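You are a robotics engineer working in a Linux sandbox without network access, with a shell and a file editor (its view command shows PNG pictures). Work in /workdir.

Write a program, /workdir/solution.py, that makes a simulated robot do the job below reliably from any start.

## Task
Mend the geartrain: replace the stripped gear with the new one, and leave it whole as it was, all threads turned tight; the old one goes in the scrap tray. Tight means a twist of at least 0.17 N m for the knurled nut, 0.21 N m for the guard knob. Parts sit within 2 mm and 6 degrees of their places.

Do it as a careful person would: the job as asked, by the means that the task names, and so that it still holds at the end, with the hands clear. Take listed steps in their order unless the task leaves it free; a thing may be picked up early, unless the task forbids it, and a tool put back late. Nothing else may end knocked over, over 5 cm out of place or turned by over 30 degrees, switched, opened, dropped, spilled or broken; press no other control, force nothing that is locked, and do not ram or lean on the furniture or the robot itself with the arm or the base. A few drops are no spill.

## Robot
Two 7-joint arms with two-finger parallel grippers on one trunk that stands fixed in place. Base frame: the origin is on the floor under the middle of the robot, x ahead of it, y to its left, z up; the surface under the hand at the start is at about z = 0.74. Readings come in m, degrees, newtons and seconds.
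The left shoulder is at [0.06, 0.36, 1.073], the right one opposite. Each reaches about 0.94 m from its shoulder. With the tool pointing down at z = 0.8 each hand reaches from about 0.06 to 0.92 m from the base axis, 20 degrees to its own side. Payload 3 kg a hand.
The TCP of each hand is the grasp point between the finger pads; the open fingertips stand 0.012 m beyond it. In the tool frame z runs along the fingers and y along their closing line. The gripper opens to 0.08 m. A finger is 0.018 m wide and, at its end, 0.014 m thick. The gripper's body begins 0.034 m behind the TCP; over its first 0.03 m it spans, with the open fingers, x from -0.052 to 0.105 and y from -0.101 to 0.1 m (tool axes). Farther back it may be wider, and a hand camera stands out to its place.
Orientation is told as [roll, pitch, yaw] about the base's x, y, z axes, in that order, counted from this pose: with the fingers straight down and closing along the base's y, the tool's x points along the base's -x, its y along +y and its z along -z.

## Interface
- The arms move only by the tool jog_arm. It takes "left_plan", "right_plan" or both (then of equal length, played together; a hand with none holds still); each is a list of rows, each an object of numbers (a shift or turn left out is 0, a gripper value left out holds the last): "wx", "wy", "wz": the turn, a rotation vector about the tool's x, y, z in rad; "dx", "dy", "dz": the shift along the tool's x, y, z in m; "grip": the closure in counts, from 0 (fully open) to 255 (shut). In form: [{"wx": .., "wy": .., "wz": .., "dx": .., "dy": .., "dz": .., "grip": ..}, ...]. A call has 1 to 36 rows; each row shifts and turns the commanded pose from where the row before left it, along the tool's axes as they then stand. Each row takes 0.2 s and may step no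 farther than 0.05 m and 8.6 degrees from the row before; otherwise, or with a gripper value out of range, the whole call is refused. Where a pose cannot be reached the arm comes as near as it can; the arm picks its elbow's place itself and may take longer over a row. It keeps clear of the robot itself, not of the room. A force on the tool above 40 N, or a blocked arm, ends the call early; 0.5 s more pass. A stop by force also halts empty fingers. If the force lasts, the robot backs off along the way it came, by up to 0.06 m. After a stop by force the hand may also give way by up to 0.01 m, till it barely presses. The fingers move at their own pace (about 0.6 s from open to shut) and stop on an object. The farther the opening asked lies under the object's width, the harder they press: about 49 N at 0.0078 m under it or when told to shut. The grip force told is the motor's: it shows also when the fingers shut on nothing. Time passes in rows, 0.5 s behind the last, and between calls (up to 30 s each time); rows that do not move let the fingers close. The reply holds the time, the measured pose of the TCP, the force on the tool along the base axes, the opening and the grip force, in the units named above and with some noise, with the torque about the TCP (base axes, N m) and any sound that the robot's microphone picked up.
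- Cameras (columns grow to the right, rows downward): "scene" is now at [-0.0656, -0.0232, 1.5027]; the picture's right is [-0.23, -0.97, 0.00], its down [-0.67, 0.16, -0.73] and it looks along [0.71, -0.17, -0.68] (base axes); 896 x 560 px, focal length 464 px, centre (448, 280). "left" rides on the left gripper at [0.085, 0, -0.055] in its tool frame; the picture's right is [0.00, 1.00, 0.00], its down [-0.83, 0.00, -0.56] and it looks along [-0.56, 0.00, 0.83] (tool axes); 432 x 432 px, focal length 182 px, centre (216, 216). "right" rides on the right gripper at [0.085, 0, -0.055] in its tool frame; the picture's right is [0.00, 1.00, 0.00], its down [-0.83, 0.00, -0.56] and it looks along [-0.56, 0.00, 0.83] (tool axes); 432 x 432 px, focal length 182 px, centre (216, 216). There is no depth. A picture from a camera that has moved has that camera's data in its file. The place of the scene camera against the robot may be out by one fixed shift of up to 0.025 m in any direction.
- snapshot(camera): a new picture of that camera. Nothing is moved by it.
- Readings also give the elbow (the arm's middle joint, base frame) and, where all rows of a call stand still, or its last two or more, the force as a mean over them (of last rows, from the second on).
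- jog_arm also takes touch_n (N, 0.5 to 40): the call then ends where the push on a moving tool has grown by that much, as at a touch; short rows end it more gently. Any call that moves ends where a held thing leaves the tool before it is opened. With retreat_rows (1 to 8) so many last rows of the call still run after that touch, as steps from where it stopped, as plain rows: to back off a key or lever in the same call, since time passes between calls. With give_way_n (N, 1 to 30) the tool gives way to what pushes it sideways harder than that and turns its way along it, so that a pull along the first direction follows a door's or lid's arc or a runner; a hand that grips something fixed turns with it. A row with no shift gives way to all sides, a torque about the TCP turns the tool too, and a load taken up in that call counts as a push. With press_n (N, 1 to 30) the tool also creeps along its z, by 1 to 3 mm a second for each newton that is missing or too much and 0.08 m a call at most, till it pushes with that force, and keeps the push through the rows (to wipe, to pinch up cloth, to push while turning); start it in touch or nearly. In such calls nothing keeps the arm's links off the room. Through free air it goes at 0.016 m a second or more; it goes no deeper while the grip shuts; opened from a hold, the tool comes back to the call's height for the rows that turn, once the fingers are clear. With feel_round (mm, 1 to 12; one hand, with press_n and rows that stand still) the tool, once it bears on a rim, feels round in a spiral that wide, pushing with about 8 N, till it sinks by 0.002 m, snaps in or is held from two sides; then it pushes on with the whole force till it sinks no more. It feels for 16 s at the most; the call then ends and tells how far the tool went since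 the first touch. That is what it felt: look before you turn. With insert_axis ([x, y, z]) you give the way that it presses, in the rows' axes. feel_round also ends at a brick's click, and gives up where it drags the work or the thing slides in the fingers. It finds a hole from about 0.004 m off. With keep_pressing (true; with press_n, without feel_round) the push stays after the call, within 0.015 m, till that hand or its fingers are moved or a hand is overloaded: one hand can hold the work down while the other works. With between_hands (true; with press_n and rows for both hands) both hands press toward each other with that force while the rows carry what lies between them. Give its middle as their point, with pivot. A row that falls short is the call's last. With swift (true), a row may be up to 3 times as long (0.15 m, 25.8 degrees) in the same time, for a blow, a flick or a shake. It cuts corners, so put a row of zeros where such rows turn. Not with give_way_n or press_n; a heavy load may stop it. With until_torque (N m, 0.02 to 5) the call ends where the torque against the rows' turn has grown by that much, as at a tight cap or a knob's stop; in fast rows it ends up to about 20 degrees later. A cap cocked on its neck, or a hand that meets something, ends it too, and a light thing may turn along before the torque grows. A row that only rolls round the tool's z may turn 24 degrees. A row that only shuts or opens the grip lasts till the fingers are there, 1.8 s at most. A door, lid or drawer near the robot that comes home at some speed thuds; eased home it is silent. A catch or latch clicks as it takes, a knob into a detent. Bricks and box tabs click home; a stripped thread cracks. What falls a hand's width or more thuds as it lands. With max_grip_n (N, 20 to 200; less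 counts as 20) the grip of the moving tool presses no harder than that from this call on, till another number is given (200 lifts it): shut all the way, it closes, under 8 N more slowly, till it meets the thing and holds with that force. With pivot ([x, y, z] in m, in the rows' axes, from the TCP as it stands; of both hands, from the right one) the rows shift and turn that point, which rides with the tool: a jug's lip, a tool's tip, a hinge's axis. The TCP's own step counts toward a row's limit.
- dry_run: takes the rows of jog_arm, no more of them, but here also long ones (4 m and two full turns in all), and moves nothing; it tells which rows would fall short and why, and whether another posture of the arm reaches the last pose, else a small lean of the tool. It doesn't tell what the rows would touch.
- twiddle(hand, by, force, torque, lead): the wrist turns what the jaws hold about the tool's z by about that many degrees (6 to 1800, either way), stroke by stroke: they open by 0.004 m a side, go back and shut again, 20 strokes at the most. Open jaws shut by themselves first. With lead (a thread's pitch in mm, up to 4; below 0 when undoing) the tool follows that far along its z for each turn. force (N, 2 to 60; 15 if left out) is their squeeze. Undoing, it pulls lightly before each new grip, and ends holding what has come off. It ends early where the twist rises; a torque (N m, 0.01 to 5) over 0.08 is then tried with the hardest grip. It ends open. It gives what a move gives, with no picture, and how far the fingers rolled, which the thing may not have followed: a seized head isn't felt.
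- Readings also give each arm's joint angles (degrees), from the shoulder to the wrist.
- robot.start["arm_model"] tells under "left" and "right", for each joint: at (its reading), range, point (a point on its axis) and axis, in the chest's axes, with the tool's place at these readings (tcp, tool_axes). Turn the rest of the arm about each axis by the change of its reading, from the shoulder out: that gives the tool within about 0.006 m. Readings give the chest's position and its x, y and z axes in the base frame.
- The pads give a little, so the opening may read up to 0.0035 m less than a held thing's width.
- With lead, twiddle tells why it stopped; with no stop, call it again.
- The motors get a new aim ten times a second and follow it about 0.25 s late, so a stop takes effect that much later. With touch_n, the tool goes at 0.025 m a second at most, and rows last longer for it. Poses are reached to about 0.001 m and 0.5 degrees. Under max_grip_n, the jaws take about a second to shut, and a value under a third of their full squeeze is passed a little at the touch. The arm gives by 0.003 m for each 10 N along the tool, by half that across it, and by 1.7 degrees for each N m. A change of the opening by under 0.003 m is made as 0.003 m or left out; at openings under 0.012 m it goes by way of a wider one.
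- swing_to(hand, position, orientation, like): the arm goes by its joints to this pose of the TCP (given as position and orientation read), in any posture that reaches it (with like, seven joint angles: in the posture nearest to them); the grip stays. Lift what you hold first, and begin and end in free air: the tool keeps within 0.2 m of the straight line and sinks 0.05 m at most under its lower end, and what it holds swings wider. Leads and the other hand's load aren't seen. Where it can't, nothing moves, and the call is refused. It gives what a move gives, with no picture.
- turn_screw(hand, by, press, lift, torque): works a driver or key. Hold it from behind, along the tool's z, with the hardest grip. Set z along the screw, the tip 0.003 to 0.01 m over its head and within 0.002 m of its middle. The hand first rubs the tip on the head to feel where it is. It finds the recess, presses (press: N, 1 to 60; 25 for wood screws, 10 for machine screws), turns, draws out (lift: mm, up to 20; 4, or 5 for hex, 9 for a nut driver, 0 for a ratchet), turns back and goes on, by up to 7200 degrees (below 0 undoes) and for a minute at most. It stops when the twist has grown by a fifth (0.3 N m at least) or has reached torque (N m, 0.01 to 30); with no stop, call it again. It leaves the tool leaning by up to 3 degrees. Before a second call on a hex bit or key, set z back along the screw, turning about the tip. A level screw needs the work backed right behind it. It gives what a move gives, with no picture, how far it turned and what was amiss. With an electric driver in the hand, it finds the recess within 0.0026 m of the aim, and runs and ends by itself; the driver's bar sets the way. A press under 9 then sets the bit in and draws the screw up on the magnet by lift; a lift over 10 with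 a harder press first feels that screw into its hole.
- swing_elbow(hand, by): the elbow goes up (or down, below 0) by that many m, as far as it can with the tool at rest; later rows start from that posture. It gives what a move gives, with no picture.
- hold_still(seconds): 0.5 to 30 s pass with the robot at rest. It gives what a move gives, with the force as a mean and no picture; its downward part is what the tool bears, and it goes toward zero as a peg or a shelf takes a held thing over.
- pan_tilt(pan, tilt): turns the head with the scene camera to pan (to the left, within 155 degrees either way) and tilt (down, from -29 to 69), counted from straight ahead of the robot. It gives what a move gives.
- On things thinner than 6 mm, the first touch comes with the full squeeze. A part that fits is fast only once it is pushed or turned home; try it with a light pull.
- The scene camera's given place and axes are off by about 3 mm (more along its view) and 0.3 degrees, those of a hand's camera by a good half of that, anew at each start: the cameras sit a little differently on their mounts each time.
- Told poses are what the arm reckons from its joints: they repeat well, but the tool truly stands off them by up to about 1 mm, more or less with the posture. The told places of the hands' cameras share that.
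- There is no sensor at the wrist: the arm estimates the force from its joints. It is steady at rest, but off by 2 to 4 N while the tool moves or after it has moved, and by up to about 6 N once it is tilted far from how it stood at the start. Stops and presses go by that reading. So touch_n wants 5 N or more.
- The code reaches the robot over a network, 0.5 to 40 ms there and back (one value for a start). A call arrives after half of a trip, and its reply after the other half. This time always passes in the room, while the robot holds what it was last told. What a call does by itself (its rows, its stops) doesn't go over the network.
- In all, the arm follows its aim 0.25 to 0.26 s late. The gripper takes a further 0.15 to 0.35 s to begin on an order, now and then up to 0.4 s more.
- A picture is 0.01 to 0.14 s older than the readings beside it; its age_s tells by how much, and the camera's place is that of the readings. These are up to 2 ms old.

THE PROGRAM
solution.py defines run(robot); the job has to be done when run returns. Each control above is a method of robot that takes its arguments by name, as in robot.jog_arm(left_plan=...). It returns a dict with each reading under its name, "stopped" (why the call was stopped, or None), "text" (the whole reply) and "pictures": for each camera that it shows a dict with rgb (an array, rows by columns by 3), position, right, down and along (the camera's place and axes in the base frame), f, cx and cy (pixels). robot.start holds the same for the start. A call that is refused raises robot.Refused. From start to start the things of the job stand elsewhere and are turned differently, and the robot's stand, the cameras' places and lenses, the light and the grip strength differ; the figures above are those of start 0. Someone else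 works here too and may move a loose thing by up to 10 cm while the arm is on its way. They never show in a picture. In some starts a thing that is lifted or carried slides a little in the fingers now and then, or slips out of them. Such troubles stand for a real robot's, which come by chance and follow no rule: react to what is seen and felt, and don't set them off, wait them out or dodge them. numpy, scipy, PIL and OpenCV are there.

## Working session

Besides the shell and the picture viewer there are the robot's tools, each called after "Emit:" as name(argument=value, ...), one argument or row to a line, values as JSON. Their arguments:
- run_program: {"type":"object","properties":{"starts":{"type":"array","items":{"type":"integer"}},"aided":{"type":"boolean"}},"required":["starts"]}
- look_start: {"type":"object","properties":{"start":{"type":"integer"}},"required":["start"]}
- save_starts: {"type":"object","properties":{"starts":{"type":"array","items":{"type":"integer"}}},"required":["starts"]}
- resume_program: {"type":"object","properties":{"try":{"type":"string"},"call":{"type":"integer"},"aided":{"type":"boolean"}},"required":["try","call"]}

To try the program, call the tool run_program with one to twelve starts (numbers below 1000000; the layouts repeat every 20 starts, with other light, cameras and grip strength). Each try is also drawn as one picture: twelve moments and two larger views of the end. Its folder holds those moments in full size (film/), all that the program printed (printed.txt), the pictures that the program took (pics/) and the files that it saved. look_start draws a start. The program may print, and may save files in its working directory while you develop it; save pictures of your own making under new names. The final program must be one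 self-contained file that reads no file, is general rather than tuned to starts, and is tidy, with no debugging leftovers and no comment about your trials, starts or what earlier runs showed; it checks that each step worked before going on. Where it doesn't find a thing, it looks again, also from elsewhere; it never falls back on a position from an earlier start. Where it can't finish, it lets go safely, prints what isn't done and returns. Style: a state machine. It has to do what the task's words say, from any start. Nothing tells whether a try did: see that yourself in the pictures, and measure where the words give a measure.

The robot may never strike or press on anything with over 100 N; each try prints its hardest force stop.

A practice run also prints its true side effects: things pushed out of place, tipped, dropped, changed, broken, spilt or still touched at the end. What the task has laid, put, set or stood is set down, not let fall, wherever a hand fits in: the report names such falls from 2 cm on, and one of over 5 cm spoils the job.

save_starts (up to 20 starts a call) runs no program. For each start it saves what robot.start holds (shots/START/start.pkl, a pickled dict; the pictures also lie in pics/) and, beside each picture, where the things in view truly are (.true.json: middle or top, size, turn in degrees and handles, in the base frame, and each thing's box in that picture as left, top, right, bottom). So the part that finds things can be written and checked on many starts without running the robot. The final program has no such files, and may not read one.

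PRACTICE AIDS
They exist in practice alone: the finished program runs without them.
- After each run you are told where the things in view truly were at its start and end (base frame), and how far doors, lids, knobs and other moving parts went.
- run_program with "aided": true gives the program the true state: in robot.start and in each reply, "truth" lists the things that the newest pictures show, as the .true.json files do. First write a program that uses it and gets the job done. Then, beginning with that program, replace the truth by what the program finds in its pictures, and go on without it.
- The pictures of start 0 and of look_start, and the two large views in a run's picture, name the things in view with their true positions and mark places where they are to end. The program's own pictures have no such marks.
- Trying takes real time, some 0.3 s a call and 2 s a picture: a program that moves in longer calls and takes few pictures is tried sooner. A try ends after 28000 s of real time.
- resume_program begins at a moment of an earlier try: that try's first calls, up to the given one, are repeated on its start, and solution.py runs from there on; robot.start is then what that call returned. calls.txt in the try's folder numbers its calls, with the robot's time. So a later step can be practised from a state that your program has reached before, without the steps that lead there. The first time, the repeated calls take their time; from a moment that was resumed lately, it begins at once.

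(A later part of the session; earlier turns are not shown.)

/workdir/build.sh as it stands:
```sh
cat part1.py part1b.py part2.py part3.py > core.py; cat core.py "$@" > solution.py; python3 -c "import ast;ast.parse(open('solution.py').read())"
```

Emit:
run_program(
  starts=[452,453,454,455,456,457,458,459],
)

```text
start 452: the program ran to its end; ended at 934 s after 542 calls; force stops 0; side effects: none; picture: runs/052_start452/film.png
truly, at the start (base frame, m): small gear middle [0.665, -0.076, 0.771], turned -90.0 degrees; thrust collar middle [0.665, -0.076, 0.786], turned -90.0 degrees; new gear middle [0.572, -0.426, 0.751], turned -3.0 degrees; thrust collar middle [0.665, -0.122, 0.786], turned -90.0 degrees; large gear middle [0.665, -0.176, 0.771], turned -90.0 degrees; thrust collar middle [0.665, -0.176, 0.786], turned -90.0 degrees; gear guard middle [0.665, -0.13, 0.828], turned -90.0 degrees; knurled nut middle [0.665, -0.076, 0.797], turned -90.0 degrees; knurled nut middle [0.665, -0.122, 0.797], turned -90.0 degrees; knurled nut middle [0.665, -0.176, 0.797], turned -90.0 degrees; guard knob middle [0.665, -0.034, 0.829], turned -90.0 degrees; guard knob middle [0.665, -0.226, 0.829], turned -90.0 degrees; stripped gear middle [0.665, -0.122, 0.771], turned -90.0 degrees; scrap tray top [0.67, 0.13, 0.744], turned -90.0 degrees; scrap tray middle [0.67, 0.13, 0.754], turned -90.0 degrees; gear leaflet middle [0.918, 0.166, 0.873], turned -86.0 degrees
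truly, at the end (base frame, m): small gear middle [0.665, -0.076, 0.771], turned -90.0 degrees; thrust collar middle [0.665, -0.076, 0.786], turned -90.0 degrees; new gear middle [0.665, -0.122, 0.771], turned 48.0 degrees; thrust collar middle [0.665, -0.122, 0.786], turned -92.0 degrees; large gear middle [0.665, -0.176, 0.771], turned -90.0 degrees; thrust collar middle [0.665, -0.176, 0.786], turned -90.0 degrees; gear guard middle [0.665, -0.129, 0.828], turned -90.0 degrees; knurled nut middle [0.665, -0.076, 0.797], turned -90.0 degrees; knurled nut middle [0.665, -0.122, 0.797], turned -68.0 degrees; knurled nut middle [0.665, -0.176, 0.797], turned -90.0 degrees; guard knob middle [0.665, -0.034, 0.829], turned -81.0 degrees; guard knob middle [0.665, -0.226, 0.829], turned -77.0 degrees; stripped gear middle [0.668, 0.13, 0.755], turned -135.0 degrees; scrap tray top [0.67, 0.13, 0.744], turned -90.0 degrees; scrap tray middle [0.67, 0.13, 0.754], turned -90.0 degrees; fuse cover middle [0.62, 0.595, 0.776], turned -90.0 degrees
The geartrain is mended and the stripped gear is in the scrap tray.

start 453: the program ran to its end; ended at 1035 s after 624 calls; force stops 0; side effects: none; picture: runs/052_start453/film.png
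truly, at the start (base frame, m): small gear middle [0.715, 0.024, 0.771], turned -90.0 degrees; thrust collar middle [0.715, 0.024, 0.786], turned -90.0 degrees; new gear middle [0.752, -0.217, 0.751], turned 116.0 degrees; thrust collar middle [0.715, -0.022, 0.786], turned -90.0 degrees; large gear middle [0.715, -0.076, 0.771], turned -90.0 degrees; thrust collar middle [0.715, -0.076, 0.786], turned -90.0 degrees; gear guard middle [0.715, -0.03, 0.828], turned -90.0 degrees; knurled nut middle [0.715, 0.024, 0.797], turned -90.0 degrees; knurled nut middle [0.715, -0.022, 0.797], turned -90.0 degrees; knurled nut middle [0.715, -0.076, 0.797], turned -90.0 degrees; guard knob middle [0.715, 0.066, 0.829], turned -90.0 degrees; guard knob middle [0.715, -0.126, 0.829], turned -90.0 degrees; stripped gear middle [0.715, -0.022, 0.771], turned -90.0 degrees; scrap tray top [0.71, 0.163, 0.744], turned 24.0 degrees; scrap tray middle [0.71, 0.163, 0.754], turned 24.0 degrees; gear leaflet middle [0.941, 0.205, 0.873], turned -85.0 degrees
truly, at the end (base frame, m): small gear middle [0.715, 0.024, 0.771], turned -90.0 degrees; thrust collar middle [0.715, 0.024, 0.786], turned -90.0 degrees; new gear middle [0.715, -0.022, 0.771], turned -160.0 degrees; thrust collar middle [0.715, -0.022, 0.786], turned -70.0 degrees; large gear middle [0.715, -0.076, 0.771], turned -90.0 degrees; thrust collar middle [0.715, -0.076, 0.786], turned -90.0 degrees; gear guard middle [0.715, -0.031, 0.828], turned -90.0 degrees; knurled nut middle [0.715, 0.024, 0.797], turned -90.0 degrees; knurled nut middle [0.715, -0.022, 0.797], turned -60.0 degrees; knurled nut middle [0.715, -0.076, 0.797], turned -90.0 degrees; guard knob middle [0.715, 0.066, 0.829], turned -72.0 degrees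; guard knob middle [0.715, -0.126, 0.829], turned -73.0 degrees; stripped gear middle [0.707, 0.157, 0.755], turned -71.0 degrees; scrap tray top [0.71, 0.163, 0.744], turned 24.0 degrees; scrap tray middle [0.71, 0.163, 0.754], turned 24.0 degrees
Fit the new gear: it slipped out of the fingers.
Fit the collar: it slipped out of the fingers.
Pick the left knob: it is not where it was.
The geartrain is mended and the stripped gear is in the scrap tray.

start 454: the program ran to its end; ended at 887 s after 521 calls; force stops 0; side effects: none; picture: runs/052_start454/film.png
truly, at the start (base frame, m): small gear middle [0.665, -0.176, 0.771], turned -90.0 degrees; thrust collar middle [0.665, -0.176, 0.786], turned -90.0 degrees; new gear middle [0.584, -0.361, 0.751], turned -77.0 degrees; thrust collar middle [0.665, -0.222, 0.786], turned -90.0 degrees; large gear middle [0.665, -0.276, 0.771], turned -90.0 degrees; thrust collar middle [0.665, -0.276, 0.786], turned -90.0 degrees; gear guard middle [0.665, -0.23, 0.828], turned -90.0 degrees; knurled nut middle [0.665, -0.176, 0.797], turned -90.0 degrees; knurled nut middle [0.665, -0.222, 0.797], turned -90.0 degrees; knurled nut middle [0.665, -0.276, 0.797], turned -90.0 degrees; guard knob middle [0.665, -0.134, 0.829], turned -90.0 degrees; guard knob middle [0.665, -0.326, 0.829], turned -90.0 degrees; stripped gear middle [0.665, -0.222, 0.771], turned -90.0 degrees; scrap tray top [0.67, 0.03, 0.744], turned -90.0 degrees; scrap tray middle [0.67, 0.03, 0.754], turned -90.0 degrees; gear leaflet middle [0.893, 0.016, 0.873], turned -90.0 degrees
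truly, at the end (base frame, m): small gear middle [0.665, -0.176, 0.771], turned -90.0 degrees; thrust collar middle [0.665, -0.176, 0.786], turned -90.0 degrees; new gear middle [0.665, -0.222, 0.771], turned -21.0 degrees; thrust collar middle [0.665, -0.222, 0.786], turned -91.0 degrees; large gear middle [0.665, -0.276, 0.771], turned -90.0 degrees; thrust collar middle [0.665, -0.276, 0.786], turned -90.0 degrees; gear guard middle [0.666, -0.23, 0.828], turned -90.0 degrees; knurled nut middle [0.665, -0.176, 0.797], turned -90.0 degrees; knurled nut middle [0.665, -0.222, 0.797], turned -67.0 degrees; knurled nut middle [0.665, -0.276, 0.797], turned -90.0 degrees; guard knob middle [0.665, -0.134, 0.829], turned -72.0 degrees; guard knob middle [0.665, -0.326, 0.829], turned -75.0 degrees; stripped gear middle [0.667, 0.029, 0.755], turned -135.0 degrees; scrap tray top [0.67, 0.03, 0.744], turned -90.0 degrees; scrap tray middle [0.67, 0.03, 0.754], turned -90.0 degrees; fuse cover middle [0.62, 0.495, 0.776], turned -90.0 degrees
The geartrain is mended and the stripped gear is in the scrap tray.

start 455: the program ran to its end; ended at 948 s after 555 calls; force stops 0; side effects: none; picture: runs/052_start455/film.png
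truly, at the start (base frame, m): small gear middle [0.715, -0.076, 0.771], turned -90.0 degrees; thrust collar middle [0.715, -0.076, 0.786], turned -90.0 degrees; new gear middle [0.638, -0.291, 0.751], turned 141.0 degrees; thrust collar middle [0.715, -0.122, 0.786], turned -90.0 degrees; large gear middle [0.715, -0.176, 0.771], turned -90.0 degrees; thrust collar middle [0.715, -0.176, 0.786], turned -90.0 degrees; gear guard middle [0.715, -0.13, 0.828], turned -90.0 degrees; knurled nut middle [0.715, -0.076, 0.797], turned -90.0 degrees; knurled nut middle [0.715, -0.122, 0.797], turned -90.0 degrees; knurled nut middle [0.715, -0.176, 0.797], turned -90.0 degrees; guard knob middle [0.715, -0.034, 0.829], turned -90.0 degrees; guard knob middle [0.715, -0.226, 0.829], turned -90.0 degrees; stripped gear middle [0.715, -0.122, 0.771], turned -90.0 degrees; scrap tray top [0.731, 0.063, 0.744], turned -160.0 degrees; scrap tray middle [0.731, 0.063, 0.754], turned -160.0 degrees
truly, at the end (base frame, m): small gear middle [0.715, -0.076, 0.771], turned -90.0 degrees; thrust collar middle [0.715, -0.076, 0.786], turned -90.0 degrees; new gear middle [0.715, -0.122, 0.771], turned -173.0 degrees; thrust collar middle [0.715, -0.122, 0.786], turned -126.0 degrees; large gear middle [0.715, -0.176, 0.771], turned -90.0 degrees; thrust collar middle [0.715, -0.176, 0.786], turned -90.0 degrees; gear guard middle [0.715, -0.13, 0.828], turned -90.0 degrees; knurled nut middle [0.715, -0.076, 0.797], turned -90.0 degrees; knurled nut middle [0.715, -0.122, 0.797], turned -62.0 degrees; knurled nut middle [0.715, -0.176, 0.797], turned -90.0 degrees; guard knob middle [0.715, -0.034, 0.829], turned -76.0 degrees; guard knob middle [0.715, -0.226, 0.829], turned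 -69.0 degrees; stripped gear middle [0.731, 0.061, 0.755], turned -35.0 degrees; scrap tray top [0.731, 0.063, 0.744], turned -160.0 degrees; scrap tray middle [0.731, 0.063, 0.754], turned -160.0 degrees
Pick the collar: it is not where it was.
The geartrain is mended and the stripped gear is in the scrap tray.

start 456: the program ran to its end; ended at 999 s after 583 calls; force stops 0; side effects: none; picture: runs/052_start456/film.png
truly, at the start (base frame, m): small gear middle [0.715, -0.076, 0.771], turned -90.0 degrees; thrust collar middle [0.715, -0.076, 0.786], turned -90.0 degrees; new gear middle [0.719, -0.36, 0.751], turned -103.0 degrees; thrust collar middle [0.715, -0.122, 0.786], turned -90.0 degrees; large gear middle [0.715, -0.176, 0.771], turned -90.0 degrees; thrust collar middle [0.715, -0.176, 0.786], turned -90.0 degrees; gear guard middle [0.715, -0.13, 0.828], turned -90.0 degrees; knurled nut middle [0.715, -0.076, 0.797], turned -90.0 degrees; knurled nut middle [0.715, -0.122, 0.797], turned -90.0 degrees; knurled nut middle [0.715, -0.176, 0.797], turned -90.0 degrees; guard knob middle [0.715, -0.034, 0.829], turned -90.0 degrees; guard knob middle [0.715, -0.226, 0.829], turned -90.0 degrees; stripped gear middle [0.715, -0.122, 0.771], turned -90.0 degrees; scrap tray top [0.72, 0.13, 0.744], turned -90.0 degrees; scrap tray middle [0.72, 0.13, 0.754], turned -90.0 degrees
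truly, at the end (base frame, m): small gear middle [0.715, -0.076, 0.771], turned -90.0 degrees; thrust collar middle [0.715, -0.076, 0.786], turned -90.0 degrees; new gear middle [0.715, -0.122, 0.771], turned -49.0 degrees; thrust collar middle [0.716, -0.122, 0.786], turned -34.0 degrees; large gear middle [0.715, -0.176, 0.771], turned -90.0 degrees; thrust collar middle [0.715, -0.176, 0.786], turned -90.0 degrees; gear guard middle [0.716, -0.13, 0.828], turned -90.0 degrees; knurled nut middle [0.715, -0.076, 0.797], turned -90.0 degrees; knurled nut middle [0.715, -0.122, 0.797], turned -61.0 degrees; knurled nut middle [0.715, -0.176, 0.797], turned -90.0 degrees; guard knob middle [0.715, -0.034, 0.829], turned -77.0 degrees; guard knob middle [0.715, -0.226, 0.829], turned -85.0 degrees; stripped gear middle [0.716, 0.127, 0.755], turned -134.0 degrees; scrap tray top [0.72, 0.13, 0.744], turned -90.0 degrees; scrap tray middle [0.72, 0.13, 0.754], turned -90.0 degrees
Park the collar: it slipped out of the fingers.
The geartrain is mended and the stripped gear is in the scrap tray.

start 457: the program ran to its end; ended at 973 s after 557 calls; force stops 0; side effects: none; picture: runs/052_start457/film.png
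truly, at the start (base frame, m): small gear middle [0.715, -0.076, 0.771], turned -90.0 degrees; thrust collar middle [0.715, -0.076, 0.786], turned -90.0 degrees; new gear middle [0.757, -0.347, 0.751], turned -52.0 degrees; thrust collar middle [0.715, -0.122, 0.786], turned -90.0 degrees; large gear middle [0.715, -0.176, 0.771], turned -90.0 degrees; thrust collar middle [0.715, -0.176, 0.786], turned -90.0 degrees; gear guard middle [0.715, -0.13, 0.828], turned -90.0 degrees; knurled nut middle [0.715, -0.076, 0.797], turned -90.0 degrees; knurled nut middle [0.715, -0.122, 0.797], turned -90.0 degrees; knurled nut middle [0.715, -0.176, 0.797], turned -90.0 degrees; guard knob middle [0.715, -0.034, 0.829], turned -90.0 degrees; guard knob middle [0.715, -0.226, 0.829], turned -90.0 degrees; stripped gear middle [0.715, -0.122, 0.771], turned -90.0 degrees; scrap tray top [0.72, 0.13, 0.744], turned -90.0 degrees; scrap tray middle [0.72, 0.13, 0.754], turned -90.0 degrees; gear leaflet middle [0.914, 0.191, 0.873], turned -88.0 degrees
truly, at the end (base frame, m): small gear middle [0.715, -0.076, 0.771], turned -90.0 degrees; thrust collar middle [0.715, -0.076, 0.786], turned -90.0 degrees; new gear middle [0.715, -0.122, 0.771], turned -7.0 degrees; thrust collar middle [0.715, -0.122, 0.786], turned -90.0 degrees; large gear middle [0.715, -0.176, 0.771], turned -90.0 degrees; thrust collar middle [0.715, -0.176, 0.786], turned -90.0 degrees; gear guard middle [0.716, -0.13, 0.828], turned -90.0 degrees; knurled nut middle [0.715, -0.076, 0.797], turned -90.0 degrees; knurled nut middle [0.715, -0.122, 0.797], turned -65.0 degrees; knurled nut middle [0.715, -0.176, 0.797], turned -90.0 degrees; guard knob middle [0.715, -0.034, 0.829], turned -69.0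 degrees; guard knob middle [0.715, -0.226, 0.829], turned -80.0 degrees; stripped gear middle [0.717, 0.128, 0.755], turned -135.0 degrees; scrap tray top [0.72, 0.13, 0.744], turned -90.0 degrees; scrap tray middle [0.72, 0.13, 0.754], turned -90.0 degrees
Pick the right knob: it is not where it was.
The geartrain is mended and the stripped gear is in the scrap tray.

start 458: the program ran to its end; ended at 1094 s after 645 calls; force stops 1, the hardest at 40 N; side effects: none; picture: runs/052_start458/film.png
truly, at the start (base frame, m): small gear middle [0.715, -0.176, 0.771], turned -90.0 degrees; thrust collar middle [0.715, -0.176, 0.786], turned -90.0 degrees; new gear middle [0.691, -0.444, 0.751], turned 41.0 degrees; thrust collar middle [0.715, -0.222, 0.786], turned -90.0 degrees; large gear middle [0.715, -0.276, 0.771], turned -90.0 degrees; thrust collar middle [0.715, -0.276, 0.786], turned -90.0 degrees; gear guard middle [0.715, -0.23, 0.828], turned -90.0 degrees; knurled nut middle [0.715, -0.176, 0.797], turned -90.0 degrees; knurled nut middle [0.715, -0.222, 0.797], turned -90.0 degrees; knurled nut middle [0.715, -0.276, 0.797], turned -90.0 degrees; guard knob middle [0.715, -0.134, 0.829], turned -90.0 degrees; guard knob middle [0.715, -0.326, 0.829], turned -90.0 degrees; stripped gear middle [0.715, -0.222, 0.771], turned -90.0 degrees; scrap tray top [0.72, 0.03, 0.744], turned -90.0 degrees; scrap tray middle [0.72, 0.03, 0.754], turned -90.0 degrees
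truly, at the end (base frame, m): small gear middle [0.715, -0.176, 0.771], turned -90.0 degrees; thrust collar middle [0.715, -0.176, 0.786], turned -90.0 degrees; new gear middle [0.715, -0.222, 0.771], turned 104.0 degrees; thrust collar middle [0.715, -0.222, 0.786], turned -90.0 degrees; large gear middle [0.715, -0.276, 0.771], turned -90.0 degrees; thrust collar middle [0.715, -0.276, 0.786], turned -90.0 degrees; gear guard middle [0.715, -0.231, 0.828], turned -90.0 degrees; knurled nut middle [0.715, -0.176, 0.797], turned -90.0 degrees; knurled nut middle [0.715, -0.222, 0.797], turned -65.0 degrees; knurled nut middle [0.715, -0.276, 0.797], turned -90.0 degrees; guard knob middle [0.715, -0.134, 0.829], turned -28.0 degrees; guard knob middle [0.715, -0.326, 0.829], turned -81.0 degrees; stripped gear middle [0.718, 0.029, 0.755], turned -135.0 degrees; scrap tray top [0.72, 0.03, 0.744], turned -90.0 degrees; scrap tray middle [0.72, 0.03, 0.754], turned -90.0 degrees; fuse cover middle [0.67, 0.495, 0.776], turned -90.0 degrees
Park the left knob: it slipped out of the fingers.
Fit the new gear: it slid in the fingers.
Park the new gear: it slipped out of the fingers.
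Fit the new gear: it slid in the fingers.
Park the new gear: it slipped out of the fingers.
The geartrain is mended and the stripped gear is in the scrap tray.

start 459: the program ran to its end; ended at 907 s after 534 calls; force stops 0; side effects: none; picture: runs/052_start459/film.png
truly, at the start (base frame, m): small gear middle [0.715, -0.076, 0.771], turned -90.0 degrees; thrust collar middle [0.715, -0.076, 0.786], turned -90.0 degrees; new gear middle [0.66, -0.336, 0.751], turned 41.0 degrees; thrust collar middle [0.715, -0.122, 0.786], turned -90.0 degrees; large gear middle [0.715, -0.176, 0.771], turned -90.0 degrees; thrust collar middle [0.715, -0.176, 0.786], turned -90.0 degrees; gear guard middle [0.715, -0.13, 0.828], turned -90.0 degrees; knurled nut middle [0.715, -0.076, 0.797], turned -90.0 degrees; knurled nut middle [0.715, -0.122, 0.797], turned -90.0 degrees; knurled nut middle [0.715, -0.176, 0.797], turned -90.0 degrees; guard knob middle [0.715, -0.034, 0.829], turned -90.0 degrees; guard knob middle [0.715, -0.226, 0.829], turned -90.0 degrees; stripped gear middle [0.715, -0.122, 0.771], turned -90.0 degrees; scrap tray top [0.72, 0.13, 0.744], turned -90.0 degrees; scrap tray middle [0.72, 0.13, 0.754], turned -90.0 degrees
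truly, at the end (base frame, m): small gear middle [0.715, -0.076, 0.771], turned -90.0 degrees; thrust collar middle [0.715, -0.076, 0.786], turned -90.0 degrees; new gear middle [0.715, -0.122, 0.771], turned 90.0 degrees; thrust collar middle [0.715, -0.121, 0.786], turned -92.0 degrees; large gear middle [0.715, -0.176, 0.771], turned -90.0 degrees; thrust collar middle [0.715, -0.176, 0.786], turned -90.0 degrees; gear guard middle [0.715, -0.129, 0.828], turned -90.0 degrees; knurled nut middle [0.715, -0.076, 0.797], turned -90.0 degrees; knurled nut middle [0.715, -0.122, 0.797], turned -64.0 degrees; knurled nut middle [0.715, -0.176, 0.797], turned -90.0 degrees; guard knob middle [0.715, -0.034, 0.829], turned -76.0 degrees; guard knob middle [0.715, -0.226, 0.829], turned -69.0 degrees; stripped gear middle [0.715, 0.129, 0.755], turned -135.0 degrees; scrap tray top [0.72, 0.13, 0.744], turned -90.0 degrees; scrap tray middle [0.72, 0.13, 0.754], turned -90.0 degrees
The geartrain is mended and the stripped gear is in the scrap tray.
```

```bash
cd /workdir; md5sum solution.py; d=runs/052_start458; grep -n -i "40 N\|above\|force on" $d/calls.txt | cut -c1-260 | head -5; echo; head -3 $d/calls.txt | cut -c1-260; echo; tail -22 $d/calls.txt | cut -c1-200; echo; cat tq.py
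```

```text
b59250932879711d9ccc0fb33e01b97f  solution.py

1 2.8 s jog_arm
2 2.8 s snapshot
3 4.4 s jog_arm

624 1065.5 s jog_arm
625 1067.8 s jog_arm
626 1068.9 s jog_arm
627 1071.7 s jog_arm
628 1072.6 s jog_arm
629 1075.1 s jog_arm
630 1076.2 s jog_arm
631 1077.7 s jog_arm
632 1078.8 s jog_arm
633 1080.0 s jog_arm
634 1080.8 s jog_arm
635 1082.4 s jog_arm
636 1083.5 s jog_arm
637 1084.5 s jog_arm
638 1085.6 s jog_arm
639 1086.9 s jog_arm
640 1088.0 s hold_still
641 1088.0 s snapshot
642 1091.1 s jog_arm
643 1092.2 s hold_still
644 1092.2 s snapshot
645 1094.1 s jog_arm


def run(robot):
    robot.start['pictures'] = robot.snapshot(camera='right')['pictures']
    arm = Arm(robot)
    t = robot.snapshot(camera='right')['truth']
    over_nut = not any(x['name'] == 'gear guard' and x['centre'][2] > 0.8 for x in t)
    name, kind = ('knurled nut', NUT) if over_nut else ('guard knob', KNOB)
    def true(xy):
        t = [x for x in robot.snapshot(camera='right')['truth'] if x['name'] == name and distance(x['centre'][:2], xy) < 0.01]
        return t[0]['yaw'] if t else None
    targets = [(0.665, -0.122)] if over_nut else [(0.665, -0.034), (0.665, -0.226)]
    for k, xy in enumerate(targets):
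        xy = np.array(xy); z = 0.74 + SEAT[kind] + kind.hold
        arm.move(arm.aim[:2], z + 0.05); arm.move(xy, z + 0.05, 130); arm.open(kind.width + 0.011)
        def twist(limit):
            y = arm.reading['right_orientation'][2]
            s = arm.play([row(turn=(0, 0, np.radians(2.5)))] * 8, until_torque=limit)
            return '%.2f:%s/%.0f' % (limit, 'STOP' if s else 'free', y - arm.reading['right_orientation'][2])
        print(name, 'air', ' '.join(twist(t) for t in (0.05, 0.08, 0.1, 0.12, 0.15, 0.2)))
        arm.move(xy, z + 0.05, 130); arm.move(xy, z, step=0.005, touch_n=12)
        out = [str(true(xy))]
        for limit in (0.33, 0.4, 0.5, 0.6, 0.7, 0.85, 1.0):
            arm.shut(); out.append(twist(limit)); arm.open(kind.width + 0.011); arm.adopt(); out.append('(%s)' % true(xy))
        print(' '.join(out))
```

View /workdir/runs/052_start458/film.png

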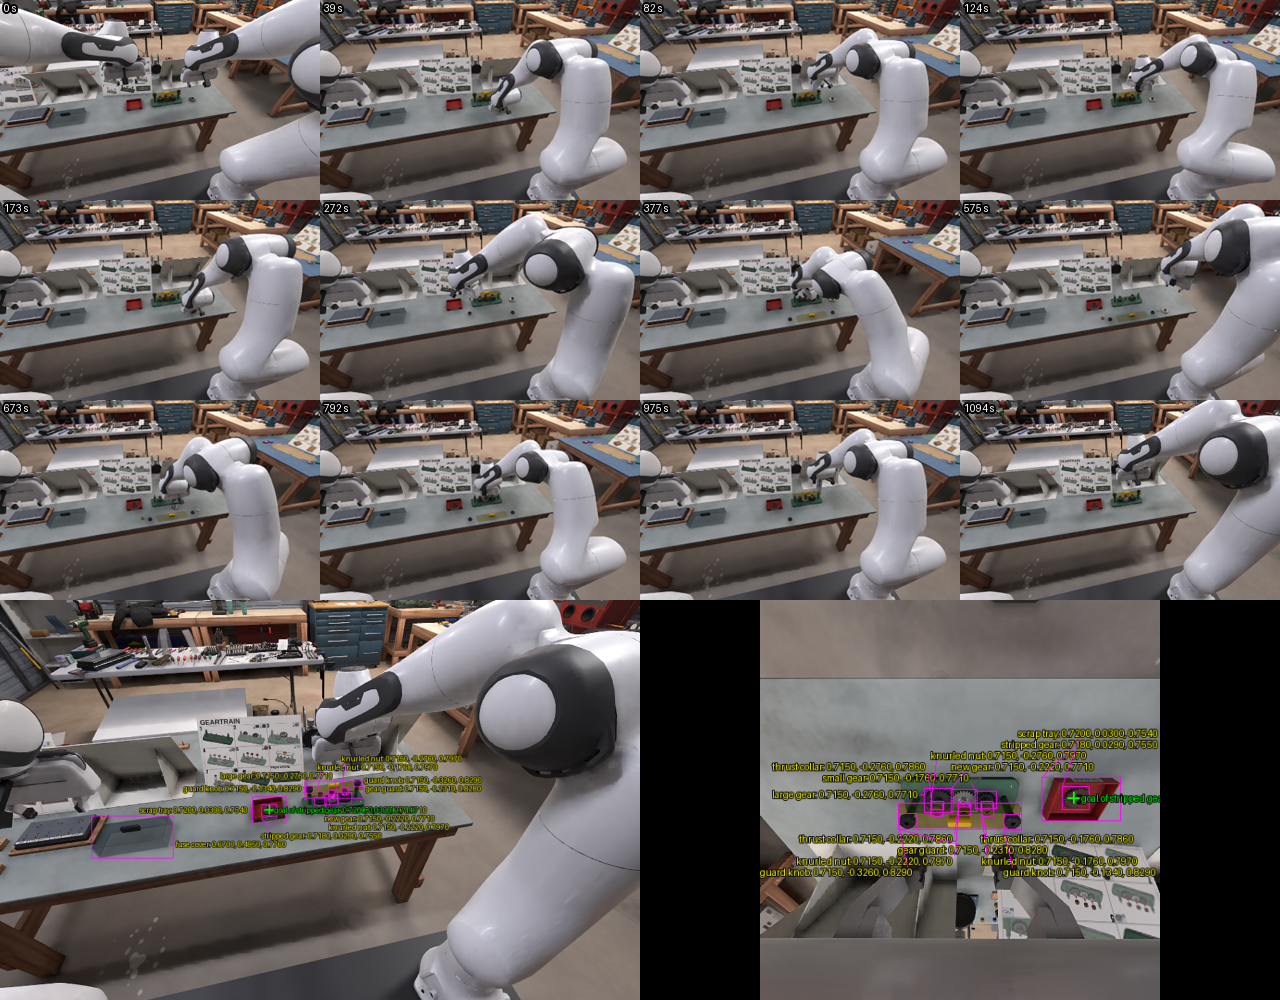

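```bash
cd /workdir; sed 's/\[(0.665, -0.034), (0.665, -0.226)\]/[(0.715, -0.134), (0.715, -0.326)]/; s/(0.33, 0.4, 0.5, 0.6, 0.7, 0.85, 1.0)/(0.25, 0.33, 0.4, 0.5, 0.6)/' tq.py > tq2.py; sh build.sh tq2.py; tail -5 solution.py | cut -c1-120
```

```text
        arm.move(xy, z + 0.05, 130); arm.move(xy, z, step=0.005, touch_n=12)
        out = [str(true(xy))]
        for limit in (0.25, 0.33, 0.4, 0.5, 0.6):
            arm.shut(); out.append(twist(limit)); arm.open(kind.width + 0.011); arm.adopt(); out.append('(%s)' % true(xy
        print(' '.join(out))
```

Emit:
resume_program(
  try="052_start458",
  call=645,
  aided=true,
)

```text
start 458: the program ran to its end; ended at 1184 s after 66 calls; force stops 1, the hardest at 40 N; side effects: none; picture: runs/053_start458/film.png
truly, at the start (base frame, m): small gear middle [0.715, -0.176, 0.771], turned -90.0 degrees; thrust collar middle [0.715, -0.176, 0.786], turned -90.0 degrees; new gear middle [0.691, -0.444, 0.751], turned 41.0 degrees; thrust collar middle [0.715, -0.222, 0.786], turned -90.0 degrees; large gear middle [0.715, -0.276, 0.771], turned -90.0 degrees; thrust collar middle [0.715, -0.276, 0.786], turned -90.0 degrees; gear guard middle [0.715, -0.23, 0.828], turned -90.0 degrees; knurled nut middle [0.715, -0.176, 0.797], turned -90.0 degrees; knurled nut middle [0.715, -0.222, 0.797], turned -90.0 degrees; knurled nut middle [0.715, -0.276, 0.797], turned -90.0 degrees; guard knob middle [0.715, -0.134, 0.829], turned -90.0 degrees; guard knob middle [0.715, -0.326, 0.829], turned -90.0 degrees; stripped gear middle [0.715, -0.222, 0.771], turned -90.0 degrees; scrap tray top [0.72, 0.03, 0.744], turned -90.0 degrees; scrap tray middle [0.72, 0.03, 0.754], turned -90.0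 degrees
truly, at the end (base frame, m): small gear middle [0.715, -0.176, 0.771], turned -90.0 degrees; new gear middle [0.715, -0.222, 0.771], turned 104.0 degrees; thrust collar middle [0.715, -0.222, 0.786], turned -90.0 degrees; large gear middle [0.715, -0.276, 0.771], turned -90.0 degrees; thrust collar middle [0.715, -0.276, 0.786], turned -90.0 degrees; gear guard middle [0.715, -0.231, 0.828], turned -90.0 degrees; knurled nut middle [0.715, -0.176, 0.797], turned -90.0 degrees; knurled nut middle [0.715, -0.222, 0.797], turned -65.0 degrees; knurled nut middle [0.715, -0.276, 0.797], turned -90.0 degrees; guard knob middle [0.715, -0.134, 0.829], turned -41.0 degrees; guard knob middle [0.715, -0.326, 0.829], turned -89.0 degrees; stripped gear middle [0.718, 0.029, 0.755], turned -135.0 degrees; scrap tray top [0.72, 0.03, 0.744], turned -90.0 degrees; pump leaflet middle [0.966, -0.45, 0.873], turned 90.0 degrees; scrap tray middle [0.72, 0.03, 0.754], turned -90.0 degrees; fuse cover middle [0.67, 0.495, 0.776], turned -90.0 degrees
guard knob air 0.05:STOP/17 0.08:free/20 0.10:free/20 0.12:free/20 0.15:free/20 0.20:free/20
-28.0 0.25:STOP/1 (-29.0) 0.33:STOP/1 (-30.0) 0.40:STOP/3 (-33.0) 0.50:STOP/3 (-35.0) 0.60:free/19 (-41.0)
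guard knob air 0.05:free/20 0.08:STOP/19 0.10:free/20 0.12:free/20 0.15:free/20 0.20:free/20
-81.0 0.25:STOP/1 (-82.0) 0.33:STOP/1 (-83.0) 0.40:STOP/1 (-83.0) 0.50:STOP/2 (-84.0) 0.60:free/20 (-89.0)
```

```bash
cd /workdir; cp bak8/solution.py solution.py; md5sum solution.py runs/052_start458/solution.py
```

```text
b59250932879711d9ccc0fb33e01b97f  solution.py
b59250932879711d9ccc0fb33e01b97f  runs/052_start458/solution.py
```

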